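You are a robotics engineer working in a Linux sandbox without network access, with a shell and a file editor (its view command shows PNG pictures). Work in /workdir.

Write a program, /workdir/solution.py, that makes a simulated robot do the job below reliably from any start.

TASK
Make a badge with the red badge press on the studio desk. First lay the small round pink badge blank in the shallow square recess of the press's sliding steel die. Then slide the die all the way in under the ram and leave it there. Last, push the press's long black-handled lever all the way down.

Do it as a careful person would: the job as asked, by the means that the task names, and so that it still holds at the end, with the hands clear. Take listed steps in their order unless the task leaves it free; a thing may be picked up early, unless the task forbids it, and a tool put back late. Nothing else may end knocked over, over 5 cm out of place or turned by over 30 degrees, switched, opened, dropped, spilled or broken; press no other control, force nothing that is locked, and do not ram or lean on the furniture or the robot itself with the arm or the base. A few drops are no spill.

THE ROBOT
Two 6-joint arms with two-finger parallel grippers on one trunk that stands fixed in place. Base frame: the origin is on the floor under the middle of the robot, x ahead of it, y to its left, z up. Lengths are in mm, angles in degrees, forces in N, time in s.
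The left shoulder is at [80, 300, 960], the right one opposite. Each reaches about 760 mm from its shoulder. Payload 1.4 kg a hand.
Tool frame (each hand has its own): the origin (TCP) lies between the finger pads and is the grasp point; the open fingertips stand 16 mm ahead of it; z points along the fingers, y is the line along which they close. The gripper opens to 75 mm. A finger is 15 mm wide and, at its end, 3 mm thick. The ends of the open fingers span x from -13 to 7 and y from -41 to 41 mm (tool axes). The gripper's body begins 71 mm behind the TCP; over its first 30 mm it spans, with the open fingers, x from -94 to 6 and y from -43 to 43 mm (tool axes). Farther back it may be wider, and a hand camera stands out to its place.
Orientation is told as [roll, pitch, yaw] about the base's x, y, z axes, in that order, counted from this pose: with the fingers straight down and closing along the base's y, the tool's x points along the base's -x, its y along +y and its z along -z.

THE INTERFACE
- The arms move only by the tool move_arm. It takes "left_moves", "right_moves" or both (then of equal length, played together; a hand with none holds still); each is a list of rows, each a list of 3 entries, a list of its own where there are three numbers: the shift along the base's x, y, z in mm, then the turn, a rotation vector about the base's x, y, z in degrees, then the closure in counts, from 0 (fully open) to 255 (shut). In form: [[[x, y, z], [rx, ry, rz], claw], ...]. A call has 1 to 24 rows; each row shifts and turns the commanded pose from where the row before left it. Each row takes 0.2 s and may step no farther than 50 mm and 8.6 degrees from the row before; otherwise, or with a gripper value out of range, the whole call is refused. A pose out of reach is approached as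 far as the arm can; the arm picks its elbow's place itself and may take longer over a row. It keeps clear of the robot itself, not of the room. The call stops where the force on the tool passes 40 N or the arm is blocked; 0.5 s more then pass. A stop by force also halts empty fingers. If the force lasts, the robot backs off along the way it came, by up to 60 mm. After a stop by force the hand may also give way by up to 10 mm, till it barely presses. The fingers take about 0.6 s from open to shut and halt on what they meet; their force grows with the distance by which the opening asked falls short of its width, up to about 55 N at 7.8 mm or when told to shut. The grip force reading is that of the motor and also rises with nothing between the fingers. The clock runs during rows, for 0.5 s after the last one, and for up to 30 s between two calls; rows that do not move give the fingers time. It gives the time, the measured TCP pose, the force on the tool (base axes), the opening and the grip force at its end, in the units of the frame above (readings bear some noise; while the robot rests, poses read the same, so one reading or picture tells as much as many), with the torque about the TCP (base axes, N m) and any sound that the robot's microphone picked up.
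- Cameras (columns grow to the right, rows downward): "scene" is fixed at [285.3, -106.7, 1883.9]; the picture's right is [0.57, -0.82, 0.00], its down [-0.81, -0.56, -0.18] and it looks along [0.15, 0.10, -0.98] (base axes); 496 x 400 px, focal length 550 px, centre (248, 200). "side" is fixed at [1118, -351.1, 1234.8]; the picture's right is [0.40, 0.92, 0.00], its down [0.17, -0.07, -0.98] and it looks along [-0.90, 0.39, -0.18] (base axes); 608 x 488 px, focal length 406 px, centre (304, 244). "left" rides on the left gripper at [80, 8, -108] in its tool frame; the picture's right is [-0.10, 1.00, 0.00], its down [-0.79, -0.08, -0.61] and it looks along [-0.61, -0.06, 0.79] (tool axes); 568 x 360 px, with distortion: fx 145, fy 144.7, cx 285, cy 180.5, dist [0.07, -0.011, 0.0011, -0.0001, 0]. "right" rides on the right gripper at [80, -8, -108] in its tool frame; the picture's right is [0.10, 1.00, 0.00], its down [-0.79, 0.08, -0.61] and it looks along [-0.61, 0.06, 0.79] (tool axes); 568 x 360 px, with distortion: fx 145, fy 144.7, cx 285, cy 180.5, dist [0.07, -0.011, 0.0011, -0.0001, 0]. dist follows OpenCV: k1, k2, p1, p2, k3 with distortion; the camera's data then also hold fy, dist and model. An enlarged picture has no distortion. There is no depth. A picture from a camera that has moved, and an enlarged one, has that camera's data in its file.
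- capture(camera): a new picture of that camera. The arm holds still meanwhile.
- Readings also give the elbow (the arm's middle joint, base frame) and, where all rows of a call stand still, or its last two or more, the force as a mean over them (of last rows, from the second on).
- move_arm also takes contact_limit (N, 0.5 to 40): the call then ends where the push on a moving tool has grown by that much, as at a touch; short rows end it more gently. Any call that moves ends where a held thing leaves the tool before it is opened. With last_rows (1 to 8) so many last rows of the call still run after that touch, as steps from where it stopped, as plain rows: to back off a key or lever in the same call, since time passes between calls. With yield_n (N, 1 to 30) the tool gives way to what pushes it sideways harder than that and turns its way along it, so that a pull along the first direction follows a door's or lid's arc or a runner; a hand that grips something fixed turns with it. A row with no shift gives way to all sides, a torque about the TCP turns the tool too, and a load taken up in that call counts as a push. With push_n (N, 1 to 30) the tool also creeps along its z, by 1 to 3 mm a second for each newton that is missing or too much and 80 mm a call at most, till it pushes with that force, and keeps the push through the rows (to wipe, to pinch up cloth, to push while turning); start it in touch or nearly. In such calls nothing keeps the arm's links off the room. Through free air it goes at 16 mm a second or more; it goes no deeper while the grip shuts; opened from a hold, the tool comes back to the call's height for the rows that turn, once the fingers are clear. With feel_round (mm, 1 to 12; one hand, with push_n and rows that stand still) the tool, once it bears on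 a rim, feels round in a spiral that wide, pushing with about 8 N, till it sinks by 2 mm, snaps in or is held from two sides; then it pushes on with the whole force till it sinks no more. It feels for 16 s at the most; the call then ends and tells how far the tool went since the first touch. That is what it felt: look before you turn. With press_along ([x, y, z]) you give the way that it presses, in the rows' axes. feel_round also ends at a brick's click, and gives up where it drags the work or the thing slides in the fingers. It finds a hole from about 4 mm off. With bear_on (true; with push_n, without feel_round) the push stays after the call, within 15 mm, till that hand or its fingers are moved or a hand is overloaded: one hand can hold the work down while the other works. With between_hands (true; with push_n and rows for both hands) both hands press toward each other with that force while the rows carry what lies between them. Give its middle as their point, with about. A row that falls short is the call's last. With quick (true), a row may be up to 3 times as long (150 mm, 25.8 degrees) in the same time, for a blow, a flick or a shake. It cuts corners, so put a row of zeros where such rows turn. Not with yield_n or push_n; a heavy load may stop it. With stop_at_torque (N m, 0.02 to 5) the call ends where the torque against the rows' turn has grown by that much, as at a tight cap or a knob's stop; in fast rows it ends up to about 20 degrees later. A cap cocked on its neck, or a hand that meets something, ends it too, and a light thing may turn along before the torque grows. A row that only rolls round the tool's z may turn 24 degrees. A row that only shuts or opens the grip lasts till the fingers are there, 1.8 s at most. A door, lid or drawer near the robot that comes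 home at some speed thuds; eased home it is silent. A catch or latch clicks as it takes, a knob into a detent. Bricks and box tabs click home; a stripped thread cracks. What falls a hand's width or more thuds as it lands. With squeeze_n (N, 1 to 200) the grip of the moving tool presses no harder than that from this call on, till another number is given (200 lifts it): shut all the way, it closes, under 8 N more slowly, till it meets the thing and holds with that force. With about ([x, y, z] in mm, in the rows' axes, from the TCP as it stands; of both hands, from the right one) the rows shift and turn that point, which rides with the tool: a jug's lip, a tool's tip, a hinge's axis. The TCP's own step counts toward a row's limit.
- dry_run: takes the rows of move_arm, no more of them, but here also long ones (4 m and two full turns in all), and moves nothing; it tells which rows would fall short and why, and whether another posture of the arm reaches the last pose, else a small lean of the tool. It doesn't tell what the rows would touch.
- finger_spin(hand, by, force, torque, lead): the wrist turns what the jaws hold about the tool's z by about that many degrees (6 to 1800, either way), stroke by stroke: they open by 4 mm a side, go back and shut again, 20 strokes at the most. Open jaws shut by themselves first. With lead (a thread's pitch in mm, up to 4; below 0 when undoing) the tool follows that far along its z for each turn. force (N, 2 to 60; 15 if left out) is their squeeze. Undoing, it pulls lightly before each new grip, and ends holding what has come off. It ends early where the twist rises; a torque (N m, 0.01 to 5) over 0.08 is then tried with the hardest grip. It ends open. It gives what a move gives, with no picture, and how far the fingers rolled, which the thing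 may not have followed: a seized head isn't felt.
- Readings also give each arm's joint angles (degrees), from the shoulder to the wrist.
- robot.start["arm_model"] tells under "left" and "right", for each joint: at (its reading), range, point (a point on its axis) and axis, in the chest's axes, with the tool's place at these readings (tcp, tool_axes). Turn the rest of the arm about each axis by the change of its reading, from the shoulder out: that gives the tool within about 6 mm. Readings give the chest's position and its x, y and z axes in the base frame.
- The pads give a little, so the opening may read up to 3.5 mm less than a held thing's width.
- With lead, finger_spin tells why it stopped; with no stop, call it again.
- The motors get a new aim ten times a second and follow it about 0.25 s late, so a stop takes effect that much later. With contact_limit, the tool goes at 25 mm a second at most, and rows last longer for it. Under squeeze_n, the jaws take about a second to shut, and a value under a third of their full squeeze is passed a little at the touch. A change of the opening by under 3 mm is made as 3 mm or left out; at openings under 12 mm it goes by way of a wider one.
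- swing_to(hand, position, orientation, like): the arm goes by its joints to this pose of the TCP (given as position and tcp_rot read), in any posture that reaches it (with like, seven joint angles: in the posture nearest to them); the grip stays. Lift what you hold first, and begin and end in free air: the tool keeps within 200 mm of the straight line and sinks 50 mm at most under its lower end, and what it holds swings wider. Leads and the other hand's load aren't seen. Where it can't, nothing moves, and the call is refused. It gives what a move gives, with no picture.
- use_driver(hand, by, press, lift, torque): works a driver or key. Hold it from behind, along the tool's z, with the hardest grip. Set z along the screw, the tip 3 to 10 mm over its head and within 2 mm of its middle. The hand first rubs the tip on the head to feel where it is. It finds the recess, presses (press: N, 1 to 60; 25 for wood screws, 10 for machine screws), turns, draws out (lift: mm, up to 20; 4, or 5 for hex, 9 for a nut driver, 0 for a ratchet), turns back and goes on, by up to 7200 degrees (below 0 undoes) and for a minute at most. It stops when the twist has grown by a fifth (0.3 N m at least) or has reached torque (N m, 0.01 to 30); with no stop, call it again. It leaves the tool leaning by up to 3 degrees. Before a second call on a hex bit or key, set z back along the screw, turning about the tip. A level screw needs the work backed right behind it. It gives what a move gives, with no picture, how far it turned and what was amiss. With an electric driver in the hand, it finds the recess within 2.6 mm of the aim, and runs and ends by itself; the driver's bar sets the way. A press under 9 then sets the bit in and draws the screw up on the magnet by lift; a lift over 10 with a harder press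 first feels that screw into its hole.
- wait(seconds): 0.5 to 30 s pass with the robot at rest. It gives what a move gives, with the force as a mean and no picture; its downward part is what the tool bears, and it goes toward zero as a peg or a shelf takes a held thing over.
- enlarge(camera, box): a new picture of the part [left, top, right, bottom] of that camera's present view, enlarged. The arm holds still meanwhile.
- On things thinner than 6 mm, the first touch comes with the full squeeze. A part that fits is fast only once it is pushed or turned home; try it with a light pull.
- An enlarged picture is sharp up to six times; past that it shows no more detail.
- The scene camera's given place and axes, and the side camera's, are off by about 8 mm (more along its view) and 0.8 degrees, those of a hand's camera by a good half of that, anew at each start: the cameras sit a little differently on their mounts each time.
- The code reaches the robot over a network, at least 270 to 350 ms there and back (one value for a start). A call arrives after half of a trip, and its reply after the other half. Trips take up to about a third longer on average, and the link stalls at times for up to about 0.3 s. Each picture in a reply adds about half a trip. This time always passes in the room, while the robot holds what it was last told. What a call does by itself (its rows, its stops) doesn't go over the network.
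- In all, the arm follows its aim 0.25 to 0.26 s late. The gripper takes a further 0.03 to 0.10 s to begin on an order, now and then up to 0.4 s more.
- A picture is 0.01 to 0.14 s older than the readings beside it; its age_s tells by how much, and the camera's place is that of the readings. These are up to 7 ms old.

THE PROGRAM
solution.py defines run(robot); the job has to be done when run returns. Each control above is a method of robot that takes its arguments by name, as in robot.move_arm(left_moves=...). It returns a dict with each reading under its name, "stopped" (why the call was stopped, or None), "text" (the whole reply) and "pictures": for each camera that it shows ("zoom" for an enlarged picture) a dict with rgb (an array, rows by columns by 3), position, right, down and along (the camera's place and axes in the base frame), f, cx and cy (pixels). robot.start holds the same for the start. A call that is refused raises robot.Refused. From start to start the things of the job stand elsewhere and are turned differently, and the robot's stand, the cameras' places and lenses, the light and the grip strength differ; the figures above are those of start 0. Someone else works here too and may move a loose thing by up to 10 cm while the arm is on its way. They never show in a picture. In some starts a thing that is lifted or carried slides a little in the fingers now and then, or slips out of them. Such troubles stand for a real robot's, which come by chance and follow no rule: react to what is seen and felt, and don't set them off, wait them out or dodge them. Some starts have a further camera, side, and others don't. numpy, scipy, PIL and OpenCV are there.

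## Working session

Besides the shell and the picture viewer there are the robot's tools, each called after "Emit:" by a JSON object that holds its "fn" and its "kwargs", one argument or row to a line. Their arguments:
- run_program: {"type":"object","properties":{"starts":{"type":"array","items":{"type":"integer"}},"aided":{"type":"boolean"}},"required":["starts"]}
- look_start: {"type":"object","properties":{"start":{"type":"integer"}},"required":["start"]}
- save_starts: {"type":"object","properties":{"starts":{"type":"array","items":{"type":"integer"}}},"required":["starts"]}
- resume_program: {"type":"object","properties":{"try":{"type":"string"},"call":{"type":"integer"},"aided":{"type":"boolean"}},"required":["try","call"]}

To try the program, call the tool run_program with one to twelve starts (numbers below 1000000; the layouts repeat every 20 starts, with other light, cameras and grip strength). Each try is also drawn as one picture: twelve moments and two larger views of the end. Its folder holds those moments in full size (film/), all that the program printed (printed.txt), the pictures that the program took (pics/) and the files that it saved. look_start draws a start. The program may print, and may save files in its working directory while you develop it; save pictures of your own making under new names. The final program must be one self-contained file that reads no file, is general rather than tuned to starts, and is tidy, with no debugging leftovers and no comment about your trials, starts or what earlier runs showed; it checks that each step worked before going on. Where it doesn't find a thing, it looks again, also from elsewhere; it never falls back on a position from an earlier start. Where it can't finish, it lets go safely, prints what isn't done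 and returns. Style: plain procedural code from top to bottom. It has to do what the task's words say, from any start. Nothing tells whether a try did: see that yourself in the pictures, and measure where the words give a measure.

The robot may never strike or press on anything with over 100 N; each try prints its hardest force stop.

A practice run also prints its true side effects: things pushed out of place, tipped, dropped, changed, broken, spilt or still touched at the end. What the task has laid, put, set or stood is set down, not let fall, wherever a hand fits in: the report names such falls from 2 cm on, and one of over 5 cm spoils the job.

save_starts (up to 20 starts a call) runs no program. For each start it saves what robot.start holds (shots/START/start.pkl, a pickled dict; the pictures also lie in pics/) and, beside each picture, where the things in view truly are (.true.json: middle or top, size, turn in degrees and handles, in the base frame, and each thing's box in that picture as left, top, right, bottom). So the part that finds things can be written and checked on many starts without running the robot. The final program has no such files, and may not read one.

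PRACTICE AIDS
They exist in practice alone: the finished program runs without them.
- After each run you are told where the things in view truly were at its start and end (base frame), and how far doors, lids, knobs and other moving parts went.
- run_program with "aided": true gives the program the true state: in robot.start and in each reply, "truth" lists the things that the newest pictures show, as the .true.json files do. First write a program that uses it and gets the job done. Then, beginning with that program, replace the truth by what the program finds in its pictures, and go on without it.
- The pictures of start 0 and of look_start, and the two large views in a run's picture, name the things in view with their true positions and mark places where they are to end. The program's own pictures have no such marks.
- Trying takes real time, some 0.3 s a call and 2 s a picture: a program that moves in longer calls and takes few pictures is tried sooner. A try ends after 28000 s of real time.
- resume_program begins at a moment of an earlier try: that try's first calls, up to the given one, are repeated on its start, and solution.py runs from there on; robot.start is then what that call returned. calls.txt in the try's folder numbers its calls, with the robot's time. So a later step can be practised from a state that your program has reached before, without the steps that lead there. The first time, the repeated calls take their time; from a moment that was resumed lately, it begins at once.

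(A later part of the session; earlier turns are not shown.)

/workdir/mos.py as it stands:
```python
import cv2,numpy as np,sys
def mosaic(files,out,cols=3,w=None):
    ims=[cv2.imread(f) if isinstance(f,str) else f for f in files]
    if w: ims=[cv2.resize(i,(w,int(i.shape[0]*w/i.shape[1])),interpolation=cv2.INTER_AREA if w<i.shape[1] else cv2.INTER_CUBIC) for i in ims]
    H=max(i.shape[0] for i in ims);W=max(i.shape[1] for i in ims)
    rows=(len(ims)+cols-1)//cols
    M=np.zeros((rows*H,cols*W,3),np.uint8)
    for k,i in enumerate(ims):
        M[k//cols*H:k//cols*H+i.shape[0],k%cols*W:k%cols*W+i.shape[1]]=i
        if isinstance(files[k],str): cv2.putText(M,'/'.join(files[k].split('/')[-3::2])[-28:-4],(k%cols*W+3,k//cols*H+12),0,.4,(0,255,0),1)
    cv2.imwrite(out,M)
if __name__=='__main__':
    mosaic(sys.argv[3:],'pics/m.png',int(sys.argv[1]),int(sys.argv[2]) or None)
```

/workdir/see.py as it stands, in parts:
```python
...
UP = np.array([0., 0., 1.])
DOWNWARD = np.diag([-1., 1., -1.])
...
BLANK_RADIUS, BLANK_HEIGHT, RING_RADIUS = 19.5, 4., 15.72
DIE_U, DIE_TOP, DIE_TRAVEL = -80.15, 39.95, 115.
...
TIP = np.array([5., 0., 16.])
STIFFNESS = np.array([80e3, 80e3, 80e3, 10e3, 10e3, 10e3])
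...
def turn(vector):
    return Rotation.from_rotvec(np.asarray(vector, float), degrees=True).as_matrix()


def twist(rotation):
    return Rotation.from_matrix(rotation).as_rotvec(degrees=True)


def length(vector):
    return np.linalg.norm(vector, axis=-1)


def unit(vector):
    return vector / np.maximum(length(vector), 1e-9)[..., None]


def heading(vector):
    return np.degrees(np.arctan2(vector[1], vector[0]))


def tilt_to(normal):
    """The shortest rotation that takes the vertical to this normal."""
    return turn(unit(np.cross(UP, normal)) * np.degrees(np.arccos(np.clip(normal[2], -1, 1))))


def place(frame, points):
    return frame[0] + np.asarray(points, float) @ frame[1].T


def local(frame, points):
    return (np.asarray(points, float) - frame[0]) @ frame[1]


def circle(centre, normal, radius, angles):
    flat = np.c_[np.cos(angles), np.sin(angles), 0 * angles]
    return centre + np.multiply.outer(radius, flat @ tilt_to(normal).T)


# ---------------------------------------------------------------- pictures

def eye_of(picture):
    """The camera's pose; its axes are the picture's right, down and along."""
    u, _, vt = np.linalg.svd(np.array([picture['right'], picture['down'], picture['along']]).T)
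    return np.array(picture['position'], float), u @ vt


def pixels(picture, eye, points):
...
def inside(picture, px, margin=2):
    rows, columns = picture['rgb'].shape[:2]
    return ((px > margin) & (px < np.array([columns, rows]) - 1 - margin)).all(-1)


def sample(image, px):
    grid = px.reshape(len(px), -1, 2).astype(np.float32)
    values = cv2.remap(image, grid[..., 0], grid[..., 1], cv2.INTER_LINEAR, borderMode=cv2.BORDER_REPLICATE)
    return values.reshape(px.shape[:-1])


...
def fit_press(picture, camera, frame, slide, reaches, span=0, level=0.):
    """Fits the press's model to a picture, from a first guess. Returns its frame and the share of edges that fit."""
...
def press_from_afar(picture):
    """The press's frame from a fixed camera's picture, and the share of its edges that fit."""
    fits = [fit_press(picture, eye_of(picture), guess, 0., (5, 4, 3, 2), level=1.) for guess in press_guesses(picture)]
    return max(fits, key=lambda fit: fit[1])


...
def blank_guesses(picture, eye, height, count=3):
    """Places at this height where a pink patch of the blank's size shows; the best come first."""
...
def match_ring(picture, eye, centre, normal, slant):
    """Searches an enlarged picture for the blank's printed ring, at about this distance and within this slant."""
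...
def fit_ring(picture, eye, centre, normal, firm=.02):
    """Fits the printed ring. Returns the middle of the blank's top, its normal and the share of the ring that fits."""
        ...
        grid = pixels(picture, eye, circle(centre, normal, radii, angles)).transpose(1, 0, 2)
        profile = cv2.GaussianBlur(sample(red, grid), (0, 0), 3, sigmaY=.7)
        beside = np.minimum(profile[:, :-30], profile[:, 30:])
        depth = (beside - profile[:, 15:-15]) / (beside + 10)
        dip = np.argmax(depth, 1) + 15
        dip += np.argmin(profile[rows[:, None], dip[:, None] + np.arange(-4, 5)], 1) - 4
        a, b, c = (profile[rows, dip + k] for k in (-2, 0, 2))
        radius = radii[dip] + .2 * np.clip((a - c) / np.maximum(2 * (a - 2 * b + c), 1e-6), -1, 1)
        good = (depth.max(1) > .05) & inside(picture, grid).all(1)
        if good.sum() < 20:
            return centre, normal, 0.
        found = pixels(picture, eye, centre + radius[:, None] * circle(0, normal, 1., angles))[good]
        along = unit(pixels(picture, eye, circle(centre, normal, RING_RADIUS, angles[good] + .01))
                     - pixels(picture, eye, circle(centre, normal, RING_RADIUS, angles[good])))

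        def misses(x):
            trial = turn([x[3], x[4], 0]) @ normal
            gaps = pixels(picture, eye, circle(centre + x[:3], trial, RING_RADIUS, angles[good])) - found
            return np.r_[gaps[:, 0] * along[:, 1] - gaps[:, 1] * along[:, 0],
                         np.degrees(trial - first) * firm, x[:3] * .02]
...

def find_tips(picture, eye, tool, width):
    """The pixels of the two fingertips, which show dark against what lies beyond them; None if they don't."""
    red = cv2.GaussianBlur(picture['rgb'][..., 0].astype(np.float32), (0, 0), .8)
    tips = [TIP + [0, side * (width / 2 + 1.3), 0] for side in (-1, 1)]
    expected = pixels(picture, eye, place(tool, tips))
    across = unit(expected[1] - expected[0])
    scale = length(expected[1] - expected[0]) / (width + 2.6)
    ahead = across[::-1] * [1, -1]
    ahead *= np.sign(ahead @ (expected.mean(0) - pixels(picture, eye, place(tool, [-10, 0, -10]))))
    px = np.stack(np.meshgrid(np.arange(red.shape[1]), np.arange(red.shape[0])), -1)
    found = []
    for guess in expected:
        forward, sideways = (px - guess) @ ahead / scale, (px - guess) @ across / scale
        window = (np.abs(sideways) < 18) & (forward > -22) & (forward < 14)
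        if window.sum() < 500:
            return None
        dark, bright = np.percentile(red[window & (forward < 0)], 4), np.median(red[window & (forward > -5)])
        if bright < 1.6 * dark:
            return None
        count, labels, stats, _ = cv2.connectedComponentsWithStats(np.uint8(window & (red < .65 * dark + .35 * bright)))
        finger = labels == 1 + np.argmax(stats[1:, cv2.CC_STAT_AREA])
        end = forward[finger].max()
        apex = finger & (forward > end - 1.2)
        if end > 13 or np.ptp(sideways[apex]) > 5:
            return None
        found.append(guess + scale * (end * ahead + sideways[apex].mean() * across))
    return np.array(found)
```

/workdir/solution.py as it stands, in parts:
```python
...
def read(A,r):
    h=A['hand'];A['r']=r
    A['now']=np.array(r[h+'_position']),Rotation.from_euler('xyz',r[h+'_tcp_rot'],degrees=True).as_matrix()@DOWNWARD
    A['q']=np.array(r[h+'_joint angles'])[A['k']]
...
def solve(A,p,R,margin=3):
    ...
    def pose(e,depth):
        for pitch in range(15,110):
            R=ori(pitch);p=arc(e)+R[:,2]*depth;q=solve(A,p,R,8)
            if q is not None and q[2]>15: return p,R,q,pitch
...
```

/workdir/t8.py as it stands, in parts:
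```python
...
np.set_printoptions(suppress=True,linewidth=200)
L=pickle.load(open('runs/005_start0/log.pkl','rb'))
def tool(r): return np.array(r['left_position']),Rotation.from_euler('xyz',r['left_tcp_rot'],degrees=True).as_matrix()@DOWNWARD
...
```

```bash
cd /workdir && python3 - <<'E'
s=open('see.py').read()
i=s.index('def find_tips')
s=s[:i]+'''# ---------------------------------------------------------------- seeing the hand

def hand_hulls(width):
    """Corners, in tool axes, of convex shapes that hold the two fingers and the gripper's body."""
    sections = ((17, -6, 6, 0, 3.5), (-20, -30, 7, -1, 11), (-71, -94, 7, -3, 26))
    fingers = [np.array([[x, side * (width / 2 + y), z] for z, *spans in sections for x in spans[:2] for y in spans[2:]])
               for side in (-1, 1)]
    return fingers + [np.array([[x, y, z] for x in (-94, 8) for y in (-50, 50) for z in (-71, -105)])]


def cover(picture, eye, shapes, margin):
    """Marks the pixels behind these convex shapes as hidden."""
    hidden = picture.setdefault('hidden', np.zeros(picture['rgb'].shape[:2], np.float32))
    for corners in shapes:
        hull = cv2.convexHull(np.clip(pixels(picture, eye, corners), -5000, 5000).astype(np.int32))
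        cv2.fillConvexPoly(hidden, hull, 1)
        cv2.polylines(hidden, [hull], True, 1, 1 + 2 * margin)


def fingertips(width):
    return np.array([TIP + [0, side * (width / 2 + 1.3), 0] for side in (-1, 1)])


def find_tips(picture, backdrop, eye, tool, width):
    """The fingertips' pixels, told from a like picture with the fingers elsewhere; None where they don't stand out."""
    red, behind = (cv2.GaussianBlur(p['rgb'][..., 0].astype(np.float32), (0, 0), .8) for p in (picture, backdrop))
    expected = pixels(picture, eye, place(tool, fingertips(width)))
    across = unit(expected[1] - expected[0])
    scale = length(expected[1] - expected[0]) / (width + 2.6)
    ahead = across[::-1] * [1, -1]
    ahead *= np.sign(ahead @ (expected.mean(0) - pixels(picture, eye, place(tool, [-10, 0, -10]))))
    px = np.stack(np.meshgrid(np.arange(red.shape[1]), np.arange(red.shape[0])), -1)
    found = []
    for guess in expected:
        forward, sideways = (px - guess) @ ahead / scale, (px - guess) @ across / scale
        window = (np.abs(sideways) < 16) & (forward > -20) & (forward < 16)
        core = window & (red < .55 * behind)
        if core.sum() < 100:
            return None
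        dark = np.median(red[core])
        mask = window & (red < .6 * dark + .4 * behind) & (behind > 1.5 * dark)
        _, labels, stats, _ = cv2.connectedComponentsWithStats(np.uint8(mask))
        finger = labels == 1 + np.argmax(stats[1:, cv2.CC_STAT_AREA])
        end = forward[finger].max()
        apex = finger & (forward > end - 1.2)
        found.append(guess + scale * (end * ahead + sideways[apex].mean() * across))
    return np.array(found)
'''
s=s.replace("""        good = (depth.max(1) > .05) & inside(picture, grid).all(1)
""","""        good = (depth.max(1) > .05) & inside(picture, grid).all(1)
        if 'hidden' in picture:
            good &= sample(picture['hidden'], grid[rows, dip]) < .5
""")
open('see.py','w').write(s)
E
cat > act.py <<'E'


# ---------------------------------------------------------------- the arm

def new_arm(robot, hand):
    """What is known of one arm. Its skew is the rotation from the tool's true orientation to the one that is read."""
    model = robot.start['arm_model'][hand]
    joints = [number for number, axis in enumerate(model['axis']) if any(axis)]
    chest = np.array(robot.start['chest position']), np.array(robot.start['chest axes']).T
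    u, _, vt = np.linalg.svd(chest[1] @ np.array(model['tool_axes']).T)
    arm = {'hand': hand, 'side': 1 if hand == 'left' else -1, 'joints': joints,
           'angles': np.array(model['at'])[joints], 'limits': np.array(model['range'])[joints],
           'points': place(chest, np.array(model['point'])[joints]),
           'axes': unit(np.array(model['axis'])[joints] @ chest[1].T), 'home': (place(chest, model['tcp']), u @ vt),
           'claw': 0, 'skew': np.eye(3), 'lens': robot.start['pictures'][hand], 'lens shift': None}
    take_readings(arm, robot.start)
    arm['aim'] = arm['read']
    eye = eye_of(arm['lens'])
    arm['mount'] = local(arm['read'], eye[0]), arm['read'][1].T @ eye[1]
    return arm


def take_readings(arm, reply):
    hand = arm['hand']
    rotation = Rotation.from_euler('xyz', reply[hand + '_tcp_rot'], degrees=True).as_matrix() @ DOWNWARD
    arm['read'] = np.array(reply[hand + '_position'], float), rotation
    arm['width'] = reply[hand + '_gripper_width']
    arm['force'] = np.array(reply[hand + '_contact_force'], float)


def tool_of(arm):
    return arm['read'][0], arm['skew'].T @ arm['read'][1]


def chain(arm, angles):
    """The tool's pose and the joints' points and axes at these joint angles."""
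    link, points, axes = (np.zeros(3), np.eye(3)), [], []
    spins = Rotation.from_rotvec(arm['axes'] * (angles - arm['angles'])[:, None], degrees=True).as_matrix()
    for point, axis, spin in zip(arm['points'], arm['axes'], spins):
        points.append(place(link, point))
        axes.append(link[1] @ axis)
        link = place(link, point - spin @ point), link[1] @ spin
    return (place(link, arm['home'][0]), link[1] @ arm['home'][1]), np.array(points), np.array(axes)


def joint_angles(arm, pose, margin=4.):
    """The joint angles for a pose, this far within their limits; None where it is out of reach."""
    angles = arm['angles'].copy()
    angles[0] += arm['axes'][0][2] * (heading(pose[0] - arm['points'][0]) - heading(arm['home'][0] - arm['points'][0]))
    low, high = arm['limits'][:, 0] + margin, arm['limits'][:, 1] - margin
    low[2] += 12
    for _ in range(30):
        tool, points, axes = chain(arm, angles)
        error = np.r_[pose[0] - tool[0], 200 * np.radians(twist(arm['skew'] @ pose[1] @ tool[1].T))]
        if length(error) < .2:
            return angles
        jacobian = np.c_[np.cross(axes, tool[0] - points), 200 * axes].T
        step = np.degrees(np.linalg.solve(jacobian.T @ jacobian + 25 * np.eye(6), jacobian.T @ error))
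        angles = np.clip(angles + step * min(1, 25 / np.abs(step).max()), low, high)
    return None


def leaning(yaw, pitch, roll=0.):
    """The tool's orientation with the fingers leaning from straight down by pitch, toward the heading yaw."""
    return turn([0, 0, yaw]) @ turn([0, -pitch, 0]) @ DOWNWARD @ turn([0, 0, roll])


def with_tip_at(point, rotation):
    return point - rotation @ TIP, rotation


def least_pitch(arm, pose_at, lowest, margin=4.):
    """The smallest pitch from lowest on at which pose_at(pitch) is in reach; None if there is none."""
    return next((pitch for pitch in np.arange(lowest, 100., 2.) if joint_angles(arm, pose_at(pitch), margin) is not None),
                None)


def claw_for(width):
    return int(np.clip(round((75 - width) * 3.4), 0, 255))


def command(robot, arm, aims, width=None, stride=40., **options):
    """Takes the commanded pose through these poses, as they are read. Returns whether the arm went on to the end."""
    if width is not None:
        arm['claw'] = claw_for(width)
    rows = []
    for aim in aims:
        shift, spin = aim[0] - arm['aim'][0], twist(aim[1] @ arm['aim'][1].T)
        count = int(max(length(shift) / stride, length(spin) / 7)) + 1
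        rows += [[(shift / count).tolist(), (spin / count).tolist(), arm['claw']]] * count
        arm['aim'] = aim
    for first in range(0, len(rows), 24):
        reply = robot.move_arm(**{arm['hand'] + '_moves': rows[first:first + 24]}, **options)
        take_readings(arm, reply)
        if reply['stopped']:
            arm['aim'] = arm['read']
            return False
    return True


def aim_for(arm, pose):
    """The command for a true pose, allowing for how the tool trails its command now."""
    return arm['aim'][0] + pose[0] - arm['read'][0], arm['skew'] @ pose[1] @ arm['read'][1].T @ arm['aim'][1]


def move(robot, arm, poses, width=None, stride=40.):
    return command(robot, arm, [aim_for(arm, pose) for pose in poses], width, stride)


def shifted(pose, shift):
    return pose[0] + shift, pose[1]


def set_fingers(robot, arm, width, **options):
    return command(robot, arm, [arm['aim']], width, **options)


def bearing_aim(arm, pose, point, force):
    """The command under which the soft joints hold this pose while the hand puts that force on a point."""
    angles = joint_angles(arm, pose, 0.)
    if angles is None:
        raise RuntimeError('the arm does not reach')
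    _, points, axes = chain(arm, angles)
    give = np.cross(axes, point - points) @ force / STIFFNESS
    return chain(arm, angles + np.degrees(give))[0]


def travel(robot, arm, press, pose, width=None):
    """Goes to a pose in free air: up and out in front of the press first, where the way leads past it."""
    here, there = local(press['frame'], tool_of(arm)[0]), local(press['frame'], pose[0])
    poses = []
    if length(there - here) > 90:
        lifted = here + UP * max(90 - here[2], 0)
        poses.append((place(press['frame'], lifted), tool_of(arm)[1]))
        if here[0] > -190 and min(here[1], there[1]) < 110 and max(here[1], there[1]) > -110:
            poses.append((place(press['frame'], [min(lifted[0], -130), lifted[1], lifted[2]]), tool_of(arm)[1]))
            poses.append((place(press['frame'], [min(there[0], -130), there[1], max(there[2], 90)]), pose[1]))
        elif there[2] < 70:
            poses.append(shifted(pose, UP * (70 - there[2])))
    move(robot, arm, poses + [pose], width)
    if length(tool_of(arm)[0] - pose[0]) > 6:
        move(robot, arm, [pose])
    note('travel', local(press['frame'], pose[0]), 'miss', tool_of(arm)[0] - pose[0])


# ---------------------------------------------------------------- looking

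def enlarged(robot, camera, lens, eye, point, radius):
    """An enlarged picture of what lies within radius of a point."""
    size = np.array(lens['rgb'].shape[1::-1])
    centre = pixels(lens, eye, point)
    extent = length(pixels(lens, eye, point + radius * eye[1].T[:2]) - centre).max()
    half = size * np.clip(extent / size[1], 1 / 12, 1 / 2)
    centre = np.clip(centre, half, size - half)
    box = [int(round(edge)) for edge in np.r_[centre - half, centre + half]]
    return dict(robot.enlarge(camera=camera, box=box)['pictures']['zoom'])


def hand_eye(arm, picture):
    """The true pose of the hand's camera for one of its pictures."""
    position, axes = eye_of(picture)
    tool = tool_of(arm)
    shift = np.zeros(3) if arm['lens shift'] is None else arm['lens shift']
    return place(tool, local(arm['read'], position) + shift), arm['skew'].T @ axes


def hand_picture(robot, arm, point, radius):
    tool = tool_of(arm)
    eye = place(tool, arm['mount'][0]), tool[1] @ arm['mount'][1]
    if arm['lens shift'] is not None:
        eye = shifted(eye, tool[1] @ arm['lens shift'])
    picture = enlarged(robot, arm['hand'], arm['lens'], eye, point, radius)
    eye = hand_eye(arm, picture)
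    margin = int((1 if arm['lens shift'] is not None else 5) * picture['f'] / 145)
    cover(picture, eye, [place(tool, hull) for hull in hand_hulls(arm['width'])], margin)
    return picture, eye


def straighten(arm, rotation, point):
    """Books a rotation that the hand's camera wrongly sees as the arm's skew, and corrects a point seen with it."""
    arm['skew'] = arm['skew'] @ rotation
    return arm['read'][0] + rotation.T @ (point - arm['read'][0])


def calibrate_lens(robot, arm):
    """Finds from the fingertips, at two openings, how far the hand's camera sits off its given place."""
    shots = []
    for width in (24, 70):
        set_fingers(robot, arm, width)
        tool = tool_of(arm)
        shots.append((*hand_picture(robot, arm, place(tool, TIP), 42), tool, arm['width']))
    found = [find_tips(shot[0], other[0], *shot[1:]) for shot, other in zip(shots, shots[::-1])]
    if any(tips is None for tips in found):
        note('tips not found')
        return

    def misses(x):
        return np.ravel([pixels(picture, (eye[0] + tool[1] @ x[:3], eye[1] @ turn([0, 0, x[3]])),
                                place(tool, fingertips(width))) - tips
                         for (picture, eye, tool, width), tips in zip(shots, found)])

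    fit = least_squares(misses, np.zeros(4))
    note('lens', fit.x, 'res', fit.fun)
    if np.abs(fit.fun).max() < 2.5 and length(fit.x[:3]) < 20:
        arm['lens shift'] = fit.x[:3]


def find_press(robot, arms):
    """Finds the press with the fixed cameras, drawing the hands back if they are in the way."""
    for attempt in range(3):
        for camera in ('scene', 'side'):
            if camera in robot.start['pictures']:
                frame, share = press_from_afar(robot.capture(camera=camera)['pictures'][camera])
                note('afar', camera, frame[0], share)
                if share > .7 - .08 * attempt:
                    frame = frame[0], turn([0, 0, heading(frame[1][:, 0])])
                    return {'frame': frame, 'frame from afar': frame, 'slide': 0.}
        for arm in arms:
            move(robot, arm, [shifted(tool_of(arm), [-50, 50 * arm['side'], 20])])
    raise RuntimeError('the press was not found')


def look_at_press(robot, arm, press, rough=False, blank=None):
    """Measures the press, and with it the arm's skew, with the hand's camera. Returns whether the model fitted."""
    frame = press['frame']
    target = place(frame, [-65 + press['slide'] * .4, 0, 25])
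    picture, eye = hand_picture(robot, arm, target, 125 if rough else 75)
    if blank is not None:
        cover(picture, eye, [circle(blank, UP, np.array([23.]), np.arange(12) * np.pi / 6)[0]], 6)
    for span in ((10,) if rough else (0, 6)):
        seen, share = fit_press(picture, eye, frame, press['slide'], (16, 12, 8, 5, 3, 2), span)
        note('press', 'span', span, 'share', share, 'shift', local(frame, place(seen, [-80, 0, 40])) - [-80, 0, 40], 'turn', twist(seen[1] @ frame[1].T))
        if share > .55 and length(twist(seen[1] @ frame[1].T)) < 14:
            press['frame'] = straighten(arm, seen[1] @ frame[1].T, seen[0]), frame[1]
            return True
    return False


def look_at_blank(robot, arm, centre, normal=UP, slack=12., slant=8.):
    """The middle of the blank's top and its normal, if the hand's camera sees it near this place."""
    picture, eye = hand_picture(robot, arm, centre, BLANK_RADIUS + slack)
    centre, normal, share = fit_ring(picture, eye, *match_ring(picture, eye, centre, normal, slant))
    note('ring', centre, np.degrees(normal[:2]), 'share', share)
    return (centre, normal) if share > .6 else None


def blank_from_afar(robot, press):
    """Where the fixed cameras see the blank, reckoned from the press; None if they don't."""
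    far = press['frame from afar']
    for camera in ('scene', 'side'):
        if camera not in robot.start['pictures']:
            continue
        whole = robot.capture(camera=camera)['pictures'][camera]
        for guess in blank_guesses(whole, eye_of(whole), far[0][2] + BLANK_HEIGHT):
            picture = enlarged(robot, camera, whole, eye_of(whole), guess, 45)
            eye = eye_of(picture)
            centre, _, share = fit_ring(picture, eye, *match_ring(picture, eye, guess, UP, 8.), firm=.2)
            note('blank afar', camera, centre, share)
            if share > .6:
                ray = unit(centre - eye[0])
                return place(press['frame'], local(far, eye[0] + ray * (guess[2] - eye[0][2]) / ray[2]))
    return None


# ---------------------------------------------------------------- the blank

def die_yaw(arm, press):
    """The hand's heading at the die, from which its camera looks past the knob."""
    return heading(press['frame'][1][:, 0]) - 19 * arm['side']


def die_pitch(arm, press):
    spot = place(press['frame'], [DIE_U, 0, DIE_TOP])
    pitch = least_pitch(arm, lambda pitch: with_tip_at(spot, leaning(die_yaw(arm, press), pitch)), 28., 6.)
    if pitch is None:
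        raise RuntimeError('the die is out of reach')
    return pitch


def survey(robot, arm, press):
    """Looks at the press from above the die, and from elsewhere if need be."""
    for spot in ([-115, 10, 115], [-150, 40, 130], [-130, -20, 150]):
        point, yaw = place(press['frame'], np.multiply(spot, [1, arm['side'], 1])), die_yaw(arm, press)
        pitch = least_pitch(arm, lambda pitch: with_tip_at(point, leaning(yaw, pitch)), 34., 8.)
        if pitch is not None:
            travel(robot, arm, press, with_tip_at(point, leaning(yaw, pitch)), 70)
            if look_at_press(robot, arm, press, rough=True):
                return
    raise RuntimeError('the hand camera does not see the press')


def grasp_turn(arm, press, centre):
    """Heading and pitch for taking the blank."""
    yaw = heading(centre - arm['points'][0])
    pitch = least_pitch(arm, lambda pitch: with_tip_at(centre, leaning(yaw, pitch)), die_pitch(arm, press), 6.)
    return yaw, pitch


def land(robot, arm, aim, rise, width=None):
    """Comes down on a commanded pose from above, so that the joints' friction acts alike each time."""
    above = shifted(aim, UP * rise)
    return command(robot, arm, [shifted(arm['aim'], UP * (above[0][2] - arm['aim'][0][2])), above, above, aim], width, 8.)


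def pick_up(robot, arm, press, centre):
    """Takes the blank by its rim. Returns its middle and normal in tool axes, or None."""
    yaw, pitch = grasp_turn(arm, press, centre)
    rotation, forward = leaning(yaw, pitch), turn([0, 0, yaw])[:, 0]
    note('pick', yaw, pitch)
    travel(robot, arm, press, with_tip_at(centre + 45 * UP - 10 * forward, rotation), 70)
    if arm['lens shift'] is None:
        calibrate_lens(robot, arm)
    seen = look_at_blank(robot, arm, centre, slack=35.)
    if seen is None:
        return None
    centre = straighten(arm, tilt_to(seen[1]), seen[0])
    move(robot, arm, [with_tip_at(centre + 8 * UP - forward, rotation)], 56, 15.)
    for attempt in range(6):
        seen = look_at_blank(robot, arm, centre)
        if seen is None:
            return None
        centre = straighten(arm, tilt_to(seen[1]), seen[0])
        goal = with_tip_at(centre - BLANK_HEIGHT * UP - 1.5 * forward, rotation)
        tool = tool_of(arm)
        error = turn([0, 0, -yaw]) @ (place(tool, TIP) - place(goal, TIP))
        slope = np.degrees(tool[1][2, 1])
        note('grasp error', error, 'slope', slope, 'F', arm['force'])
        if abs(error[0]) < 1.8 and abs(error[1]) < 4 and error[2] < .9 and abs(slope) < 1.3:
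            break
        land(robot, arm, shifted(aim_for(arm, goal), -3 * UP * (error[2] > .9)), 12)
    set_fingers(robot, arm, 0, squeeze_n=15)
    note('closed', arm['width'])
    if arm['width'] < 30:
        return None
    seen = look_at_blank(robot, arm, centre)
    note('in tool', None if seen is None else local(tool_of(arm), seen[0]) - TIP)
    command(robot, arm, [shifted(arm['aim'], 22 * UP)], stride=8.)
    return held_blank(robot, arm, (TIP + rotation.T @ (BLANK_HEIGHT * UP + 1.5 * forward), rotation.T @ UP))


def held_blank(robot, arm, grip):
    """The blank's middle and normal in tool axes, if it is still between the fingers."""
    if arm['width'] < 30:
        return None
    tool = tool_of(arm)
    seen = look_at_blank(robot, arm, place(tool, grip[0]), tool[1] @ grip[1], 8.)
    if seen is None:
        return None
    note('held', local(tool, seen[0]) - TIP, np.degrees(seen[1][:2]), arm['width'])
    return local(tool, seen[0]), tool[1].T @ seen[1]


def set_in_recess(robot, arm, press, grip):
    pitch = np.degrees(np.arccos(-tool_of(arm)[1][2, 2]))
    rotation = leaning(die_yaw(arm, press), pitch)
    side = np.sign(local(press['frame'], tool_of(arm)[0])[1])
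    way = [with_tip_at(place(press['frame'], [u, side * v, z]), rotation)
           for u, v, z in ((-95, 125, 22), (-90, 80, 40), (-85, 64, 52), (-80, 0, 52))]
    move(robot, arm, way[:1], stride=25.)
    move(robot, arm, way[1:], stride=15.)
    for attempt in range(7):
        if not look_at_press(robot, arm, press, blank=place(tool_of(arm), grip[0])):
            return False
        grip = held_blank(robot, arm, grip)
        if grip is None:
            return False
        tool = tool_of(arm)
        error = local(press['frame'], place(tool, grip[0])) - [DIE_U, 0, DIE_TOP + BLANK_HEIGHT]
        gap = local(press['frame'], place(tool, TIP))[2] - DIE_TOP
        note('place error', error, 'gap', gap, 'slope', np.degrees(tool[1][2, 1]), 'F', arm['force'])
        if np.abs(error[:2]).max() < .6 and gap < 1:
            break
        spot = place(press['frame'], [DIE_U, 0, 0]) - (rotation @ grip[0]) * [1, 1, 0]
        goal = spot + UP * (DIE_TOP - (rotation @ TIP)[2]), rotation
        land(robot, arm, shifted(aim_for(arm, goal), -2 * UP * (gap > 1)), 12)
    set_fingers(robot, arm, 50)
    look_at_blank(robot, arm, place(press['frame'], [DIE_U, 0, DIE_TOP]))
    command(robot, arm, [shifted(arm['aim'], 60 * UP)], stride=15.)
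    look_at_press(robot, arm, press)
    seen = look_at_blank(robot, arm, place(press['frame'], [DIE_U, 0, DIE_TOP]))
    note('laid', None if seen is None else local(press['frame'], seen[0]) - [DIE_U, 0, DIE_TOP + 1])
    return True


def run(robot):
    arms = [new_arm(robot, hand) for hand in ('left', 'right')]
    press = find_press(robot, arms)
    arm = arms[0]
    centre = blank_from_afar(robot, press)
    spot = local(press['frame'], centre)
    survey(robot, arm, press)
    centre = place(press['frame'], spot)
    for attempt in range(3):
        grip = pick_up(robot, arm, press, centre)
        if grip is not None:
            set_in_recess(robot, arm, press, grip)
            return
        centre = blank_from_afar(robot, press)
E
cat > devwrap.py <<'E'


# ---- development wrapper (not part of the final program)
import pickle, traceback
_LOG, _OUT = [], []
def _fmt(x):
    if isinstance(x, np.ndarray): return '[' + ' '.join('%.2f' % v for v in x.ravel()) + ']'
    if isinstance(x, (float, np.floating)): return '%.2f' % x
    return str(x)
def note(*a):
    if not _OUT: _OUT.append(open('out.txt', 'w'))
    print('#%d' % (len(_LOG) - 1), *map(_fmt, a), file=_OUT[0], flush=True)
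class _Spy:
    def __init__(s, robot): s._r = robot; s.start = robot.start; s.Refused = robot.Refused; _LOG.append(('start', {}, robot.start)); s.last = None
    def __getattr__(s, name):
        def call(**k):
            r = getattr(s._r, name)(**k); _LOG.append((name, k, r))
            extra = [x[:140] for x in r['text'].split('\n') if x.startswith(('stopped', 'heard')) or 'out of reach' in x]
            if extra: note('  !!', extra)
            t = {t['name']: t for t in r.get('truth') or []}
            if name == 'move_arm' and 'badge blank' in t:
                b = t['badge blank']; now = (b['centre'], b.get('tilt'), t.get('badge press die', {}).get('now'), t.get('badge press lever', {}).get('now'), t.get('badge press', {}).get('centre'))
                if now != s.last: note('  truth', r['clock'], *now)
                s.last = now
            return r
        return call
_run = run
def run(robot):
    try: _run(_Spy(robot))
    except Exception: note(traceback.format_exc()); print(traceback.format_exc()[-300:])
    finally: pickle.dump(_LOG, open('log.pkl', 'wb'))
E
cat > build.sh <<'E'
#!/bin/sh
# dev: build.sh [extra.py]   final: build.sh final
cd /workdir
if [ "$1" = final ]; then cat see.py act.py | grep -v '^ *note(' > solution.py; else cat see.py act.py $1 devwrap.py > solution.py; fi
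python3 -m py_compile solution.py
E
chmod +x build.sh; ./build.sh
cat > show.py <<'E'
import pickle,cv2,sys
from mos import mosaic
L=pickle.load(open(sys.argv[1]+'/log.pkl','rb'))
ims=[]
for i in map(int,sys.argv[3:]):
    im=list(L[i][2]['pictures'].values())[0]['rgb'][...,::-1].copy()
    if im.shape[0]>360: im=cv2.resize(im,(int(im.shape[1]*360/im.shape[0]),360),interpolation=cv2.INTER_AREA)
    elif L[i][1]['camera'] in('left','right'): im=im[::-1,::-1].copy()
    cv2.putText(im,str(i),(3,14),0,.5,(0,255,0),1);ims.append(im)
mosaic(ims,'pics/m.png',int(sys.argv[2]))
E
```

```text
(no output)
```

Emit:
{"fn": "run_program", "kwargs": {
  "starts": [0],
  "aided": true
}}

```text
start 0: the program ran to its end; ended at 74 s after 61 calls; force stops 0; side effects: badger die was not taken as far as it goes; picture: runs/010_start0/film.png
truly, at the start (base frame, mm): badge blank middle [556.0, 42.0, 747.0], turned 167.0 degrees; badge press die cup top [502.0, -78.0, 782.0], turned -135.0 degrees; badge press die middle [499.0, -75.0, 774.0], slid to 0.0 (shut 0.0, open 115.0); badge press lever middle [558.0, -133.0, 1084.0], turned to -0.0 degrees (shut 0.0, open 55.0); plectrum middle [354.0, -126.0, 746.0], turned -135.0 degrees; badge press ram middle [583.0, -159.0, 845.0], slid to 0.0 (shut 0.0, open 29.0); badge press middle [559.0, -134.0, 840.0], turned -135.0 degrees; near monitor speaker middle [799.0, 279.0, 960.0], turned -14.0 degrees; speaker wedge middle [793.0, 254.0, 781.0], turned -14.0 degrees; space bar middle [768.0, -474.0, 764.0], slid to -0.0 (shut 0.0, open 2.0); keyboard pitch wheel middle [752.0, -56.0, 804.0], turned to -0.0 degrees (shut -40.0, open 40.0); keyboard modulation wheel middle [767.0, -71.0, 804.0], turned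 to -0.0 degrees (shut -40.0, open 40.0); c two key middle [784.0, -93.0, 798.0], slid to -0.0 (shut 0.0, open 9.0); d two key middle [796.0, -116.0, 798.0], slid to -0.0 (shut 0.0, open 9.0)
truly, at the end (base frame, mm): badge blank middle [505.0, -82.0, 786.0], turned 129.0 degrees; badge press die cup top [504.0, -80.0, 782.0], turned -135.0 degrees; badge press die middle [501.0, -77.0, 774.0], slid to 3.4 (shut 0.0, open 115.0); badge press lever middle [558.0, -133.0, 1084.0], turned to -0.0 degrees (shut 0.0, open 55.0); badge press middle [559.0, -134.0, 840.0], turned -135.0 degrees; badge press ram middle [583.0, -159.0, 845.0], slid to 0.0 (shut 0.0, open 29.0); plectrum middle [354.0, -126.0, 746.0], turned -135.0 degrees; keyboard pitch wheel middle [752.0, -56.0, 804.0], turned to -0.0 degrees (shut -40.0, open 40.0); keyboard modulation wheel middle [767.0, -71.0, 804.0], turned to -0.0 degrees (shut -40.0, open 40.0); c two key middle [784.0, -93.0, 798.0], slid to -0.0 (shut 0.0, open 9.0); d two key middle [796.0, -116.0, 798.0], slid to -0.0 (shut 0.0, open 9.0); c sharp two key middle [815.0, -81.0, 804.0], slid to -0.0 (shut 0.0, open 9.0); e two key middle [819.0, -129.0, 798.0], slid to -0.0 (shut 0.0, open 9.0); d sharp two key middle [832.0, -98.0, 804.0], slid to -0.0 (shut 0.0, open 9.0); f two key middle [834.0, -143.0, 798.0], slid to -0.0 (shut 0.0, open 9.0); g two key middle [846.0, -166.0, 798.0], slid to -0.0 (shut 0.0, open 9.0)
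truly, parts that move: badge press die slides from 0 (shut) to 115 (open) mm: 0 at the start, 0 to 4 on the way, 3.4 at the end; badge press lever turns from 0 (shut) to 55 (open) degrees: -0 at the start, -0 to -0 on the way, -0 at the end; badge press ram slides from 0 (shut) to 29 (open) mm: 0 at the start, 0 to 0 on the way, 0 at the end; space bar slides from 0 (shut) to 2 (open) mm: -0 at the start, -0 to -0 on the way, -0 at the end; keyboard pitch wheel turns from -40 (shut) to 40 (open) degrees: -0 at the start, -0 to -0 on the way, -0 at the end; keyboard modulation wheel turns from -40 (shut) to 40 (open) degrees: -0 at the start, -0 to -0 on the way, -0 at the end; c two key slides from 0 (shut) to 9 (open) mm: -0 at the start, -0 to -0 on the way, -0 at the end; d two key slides from 0 (shut) to 9 (open) mm: -0 at the start, -0 to -0 on the way, -0 at the end
```

```bash
cd /workdir && cat runs/010_start0/out.txt
```

```text
#1 afar scene [562.75 -114.26 731.95] 0.95
#3 blank afar scene [558.10 63.29 739.20] 1.00
#4   truth 7.00 [556.0, 42.0, 747.0] 0 0.00 -0.00 [559.0, -134.0, 840.0]
#4 travel [-119.54 11.56 131.06] miss [-0.72 2.94 3.19]
#5 press span 10 share 0.91 shift [15.37 -18.31 10.31] turn [-0.02 0.95 -2.61]
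#5 pick -27.33 28.00
#7   truth 11.60 [580.0, 34.0, 747.0] 0 0.00 -0.00 [559.0, -134.0, 840.0]
#7 travel [-140.36 120.06 65.47] miss [-1.04 -1.44 -0.36]
#8   truth 13.00 [637.0, 13.0, 747.0] 0 0.00 -0.00 [559.0, -134.0, 840.0]
#11 lens [0.34 -1.86 0.63 0.38] res [0.63 -0.62 -0.86 -1.02 -0.16 0.75 0.38 0.88]
#12 ring [604.13 33.20 766.46] [-2.27 2.51] share 0.55
#14 blank afar scene [639.74 34.56 738.81] 0.70
#14 pick -26.28 38.00
#15 travel [-64.51 155.85 64.69] miss [0.85 0.99 -0.77]
#16 ring [644.69 14.45 746.64] [-0.14 -0.20] share 1.00
#18 ring [642.05 15.28 743.55] [0.50 -0.26] share 1.00
#18 grasp error [3.44 1.01 17.78] slope -0.28 F [3.40 -2.60 -1.10]
#20 ring [643.97 13.59 746.50] [-0.40 0.18] share 1.00
#20 grasp error [0.01 0.19 1.98] slope 0.04 F [3.90 -2.60 2.90]
#22 ring [643.69 13.62 745.85] [-0.01 -0.02] share 1.00
#22 grasp error [0.18 1.41 1.98] slope 0.02 F [-5.10 1.30 4.20]
#24 ring [643.53 12.71 745.64] [0.03 -0.01] share 1.00
#24 grasp error [-0.14 1.12 1.80] slope 0.02 F [-7.60 3.50 5.60]
#26 ring [643.23 12.03 745.48] [0.02 0.03] share 1.00
#26 grasp error [0.45 1.14 1.93] slope 0.13 F [-6.80 3.20 7.30]
#28 ring [643.14 12.06 745.30] [0.02 0.03] share 1.00
#28 grasp error [0.85 1.16 1.52] slope 0.41 F [-10.30 4.40 9.50]
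#30   truth 39.00 [644.0, 11.0, 747.0] 0 0.00 -0.00 [559.0, -134.0, 840.0]
#30 closed 37.10
#31 ring [649.78 10.41 745.55] [0.08 -0.05] share 0.96
#31 in tool [0.91 0.17 -4.37]
#33 ring [650.06 10.47 746.61] [0.05 -0.04] share 1.00
#33 held [0.80 -0.63 -4.47] [0.05 -0.04] 37.10
#34   truth 43.90 [566.0, 28.0, 748.0] 2 0.00 -0.00 [559.0, -134.0, 840.0]
#35   truth 46.90 [495.0, -68.0, 788.0] 2 0.00 -0.00 [559.0, -134.0, 840.0]
#36 press span 0 share 0.94 shift [-0.50 -2.27 1.21] turn [-0.47 -0.20 0.01]
#37 ring [498.86 -71.83 789.19] [1.14 1.93] share 0.89
#37 held [1.50 -0.71 -4.50] [1.14 1.93] 37.10
#37 place error [-12.16 2.15 1.57] gap 3.02 slope -1.29 F [4.60 -3.60 -1.80]
#38   truth 50.20 [507.0, -82.0, 799.0] 5 0.00 -0.00 [559.0, -134.0, 840.0]
#39 press span 0 share 0.93 shift [-0.21 0.53 -0.52] turn [0.21 -0.09 0.01]
#40 ring [510.74 -85.26 799.16] [-2.45 4.60] share 1.00
#40 held [1.58 -0.29 -4.57] [-2.45 4.60] 37.10
#40 place error [5.90 0.52 12.06] gap 13.81 slope 0.70 F [2.60 -1.10 2.70]
#41   truth 53.20 [502.0, -79.0, 787.0] 1 0.10 -0.00 [559.0, -134.0, 840.0]
#42 press span 0 share 0.92 shift [0.13 -0.61 -0.13] turn [-0.02 0.08 -0.07]
#43 ring [506.27 -82.82 787.49] [0.37 0.67] share 1.00
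#43 held [0.98 -0.39 -4.73] [0.37 0.67] 37.10
#43 place error [0.87 -0.30 0.52] gap 1.62 slope -0.05 F [-3.10 3.00 2.70]
#44   truth 56.40 [503.0, -79.0, 787.0] 1 0.10 -0.00 [559.0, -134.0, 840.0]
#45 press span 0 share 0.91 shift [-0.17 0.55 -0.44] turn [0.03 -0.01 0.04]
#46 ring [507.00 -82.48 787.17] [0.19 0.65] share 0.99
#46 held [1.24 -0.68 -4.26] [0.19 0.65] 37.10
#46 place error [1.30 -0.08 0.65] gap 2.28 slope 0.08 F [0.50 -0.20 2.90]
#47   truth 59.50 [503.0, -79.0, 787.0] 1 0.60 -0.00 [559.0, -134.0, 840.0]
#48 press span 0 share 0.89 shift [0.54 0.04 -0.18] turn [0.07 0.03 -0.01]
#49 ring [507.46 -83.02 787.03] [0.02 0.76] share 1.00
#49 held [1.22 -0.40 -4.04] [0.02 0.76] 37.10
#49 place error [1.46 -0.18 0.68] gap 2.47 slope 0.23 F [1.80 -1.50 4.30]
#50   truth 62.70 [503.0, -80.0, 787.0] 1 1.30 -0.00 [559.0, -134.0, 840.0]
#51 press span 0 share 0.88 shift [0.80 0.98 0.04] turn [0.01 0.01 0.10]
#52 ring [508.30 -82.85 786.93] [0.02 0.88] share 0.93
#52 held [0.68 -1.16 -4.22] [0.02 0.88] 37.10
#52 place error [1.14 -0.45 0.55] gap 1.86 slope 0.15 F [-7.10 4.60 5.30]
#53   truth 65.90 [505.0, -82.0, 787.0] 1 2.90 -0.00 [559.0, -134.0, 840.0]
#54 press span 0 share 0.86 shift [0.98 0.35 -0.16] turn [0.05 0.05 0.04]
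#55 ring [509.98 -84.20 786.63] [-0.28 1.24] share 1.00
#55 held [1.52 -0.13 -4.26] [-0.28 1.24] 37.10
#55 place error [2.29 -0.57 0.41] gap 2.28 slope 0.25 F [-0.80 1.00 5.70]
#56   truth 69.00 [506.0, -82.0, 787.0] 1 3.40 -0.00 [559.0, -134.0, 840.0]
#57   truth 70.20 [506.0, -83.0, 786.0] 5 4.00 -0.00 [559.0, -134.0, 840.0]
#58 ring [510.65 -85.77 785.44] [-3.36 3.30] share 1.00
#59   truth 72.60 [505.0, -82.0, 786.0] 5 3.40 -0.00 [559.0, -134.0, 840.0]
#60 press span 0 share 0.86 shift [1.07 -0.73 1.82] turn [-0.24 0.11 -0.03]
#61 ring [509.93 -85.39 787.18] [-3.46 3.38] share 1.00
#61 laid [2.07 -0.88 2.17]
```

```bash
cd /workdir && python3 show.py runs/010_start0 3 9 11 12 22 31 42 43 58 60
```

```text
(no output)
```

View /workdir/pics/m.png

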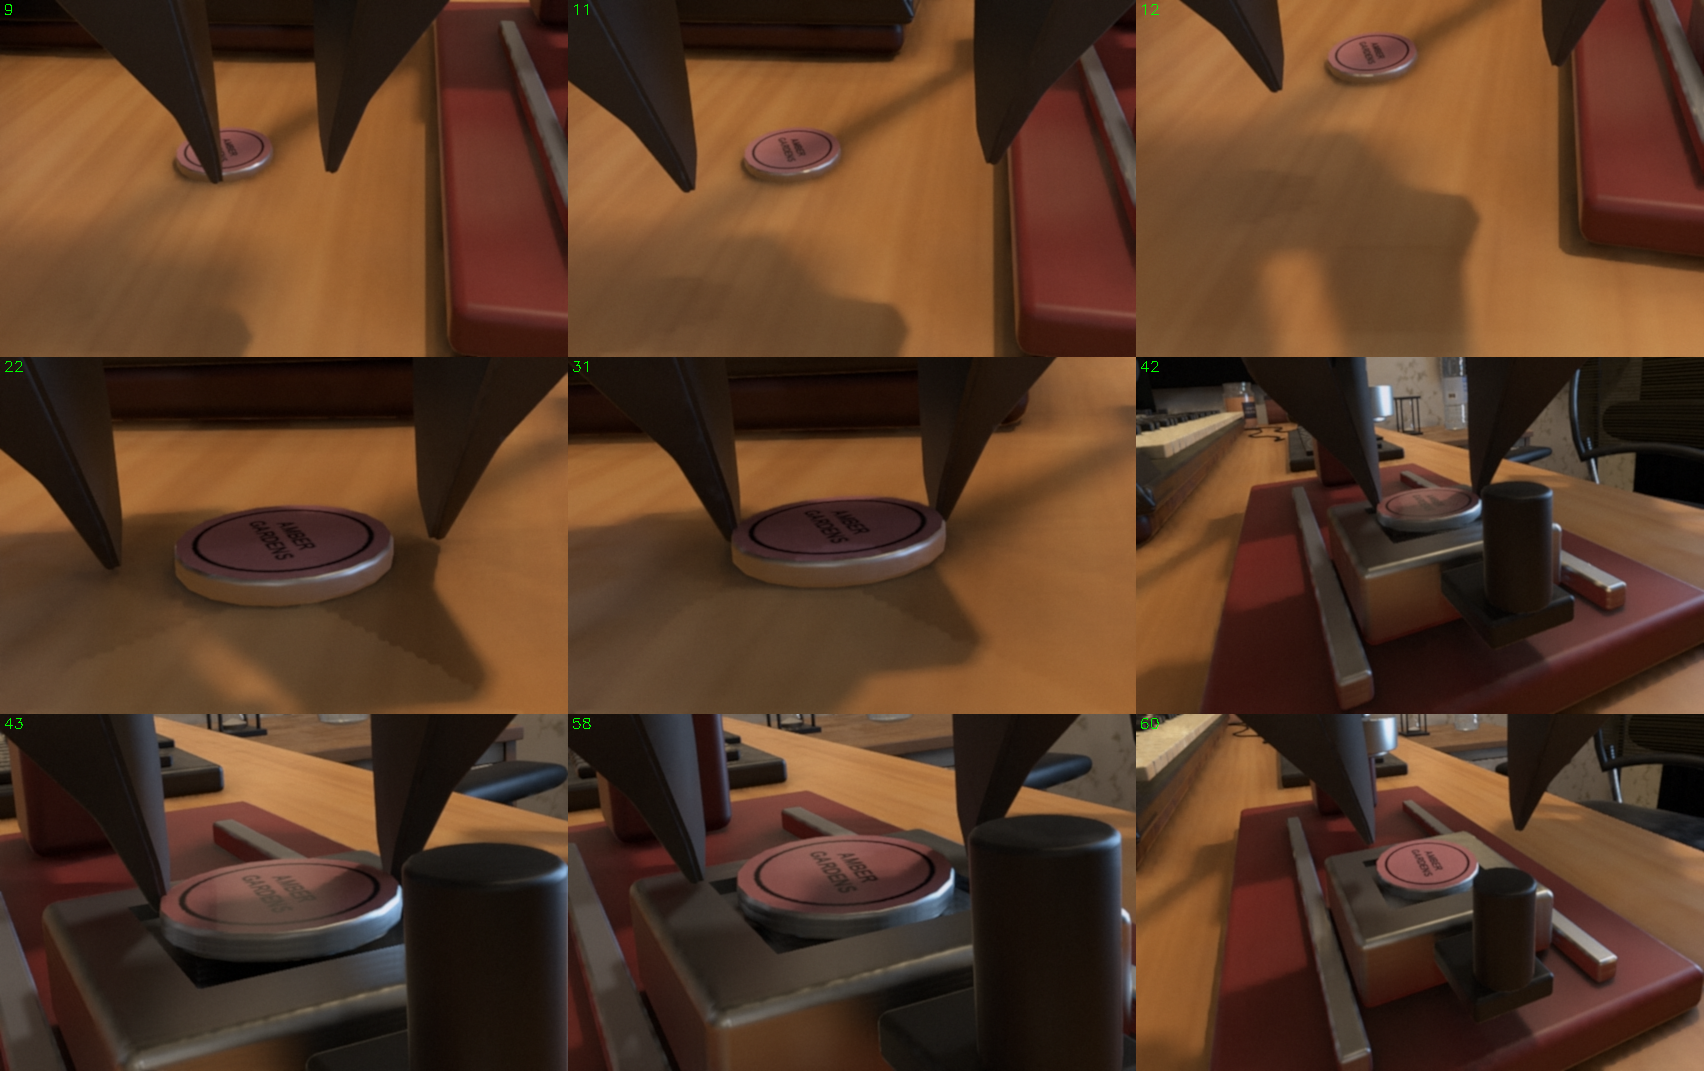

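```bash
cd /workdir && cat > t9.py <<'E'
import pickle
exec(open('see.py').read());exec(open('act.py').read())
np.set_printoptions(suppress=True,linewidth=200)
L=pickle.load(open('runs/010_start0/log.pkl','rb'))
class Rb: start=L[0][2]
arm=new_arm(Rb,'left');arm['lens shift']=np.array([.34,-1.86,.63])
ims=[]
for i in (11,20,28):
    j=max(k for k in range(i) if L[k][0]=='move_arm');take_readings(arm,L[j][2])
    p=L[i][2]['pictures']['zoom'];eye=hand_eye(arm,p);tool=tool_of(arm)
    k=3;im=cv2.resize(p['rgb'][...,::-1],None,fx=k,fy=k,interpolation=cv2.INTER_CUBIC)
    im=(255*(im/255.)**.6).astype(np.uint8)
    q=pixels(p,eye,place(tool,fingertips(arm['width'])));print(i,arm['width'],q,p['f'],p['cx'],p['cy'])
    for x in q: cv2.circle(im,tuple(((x+.5)*k).astype(int)),2,(0,255,0),-1)
    for h in hand_hulls(arm['width']):
        cv2.polylines(im,[cv2.convexHull(((pixels(p,eye,place(tool,h))+.5)*k).astype(np.int32))],True,(255,255,0),1)
    c=((q.mean(0)+.5)*k).astype(int);ims.append(im[c[1]-200:c[1]+200,max(c[0]-700,0):c[0]+700][::-1,::-1])
from mos import mosaic
mosaic(ims,'pics/m.png',1)
E
python3 t9.py
```

```text
11 69.8 [[142.2168967  192.53498276]
 [448.38514526 166.89355961]] 613.3 290.0 249.6
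20 56.2 [[116.42540233 197.94094701]
 [445.60766234 170.71278651]] 812.5 281.2 275.8
28 55.8 [[124.70124467 175.93668835]
 [456.52168387 148.31817867]] 822.3 286.5 257.4
```

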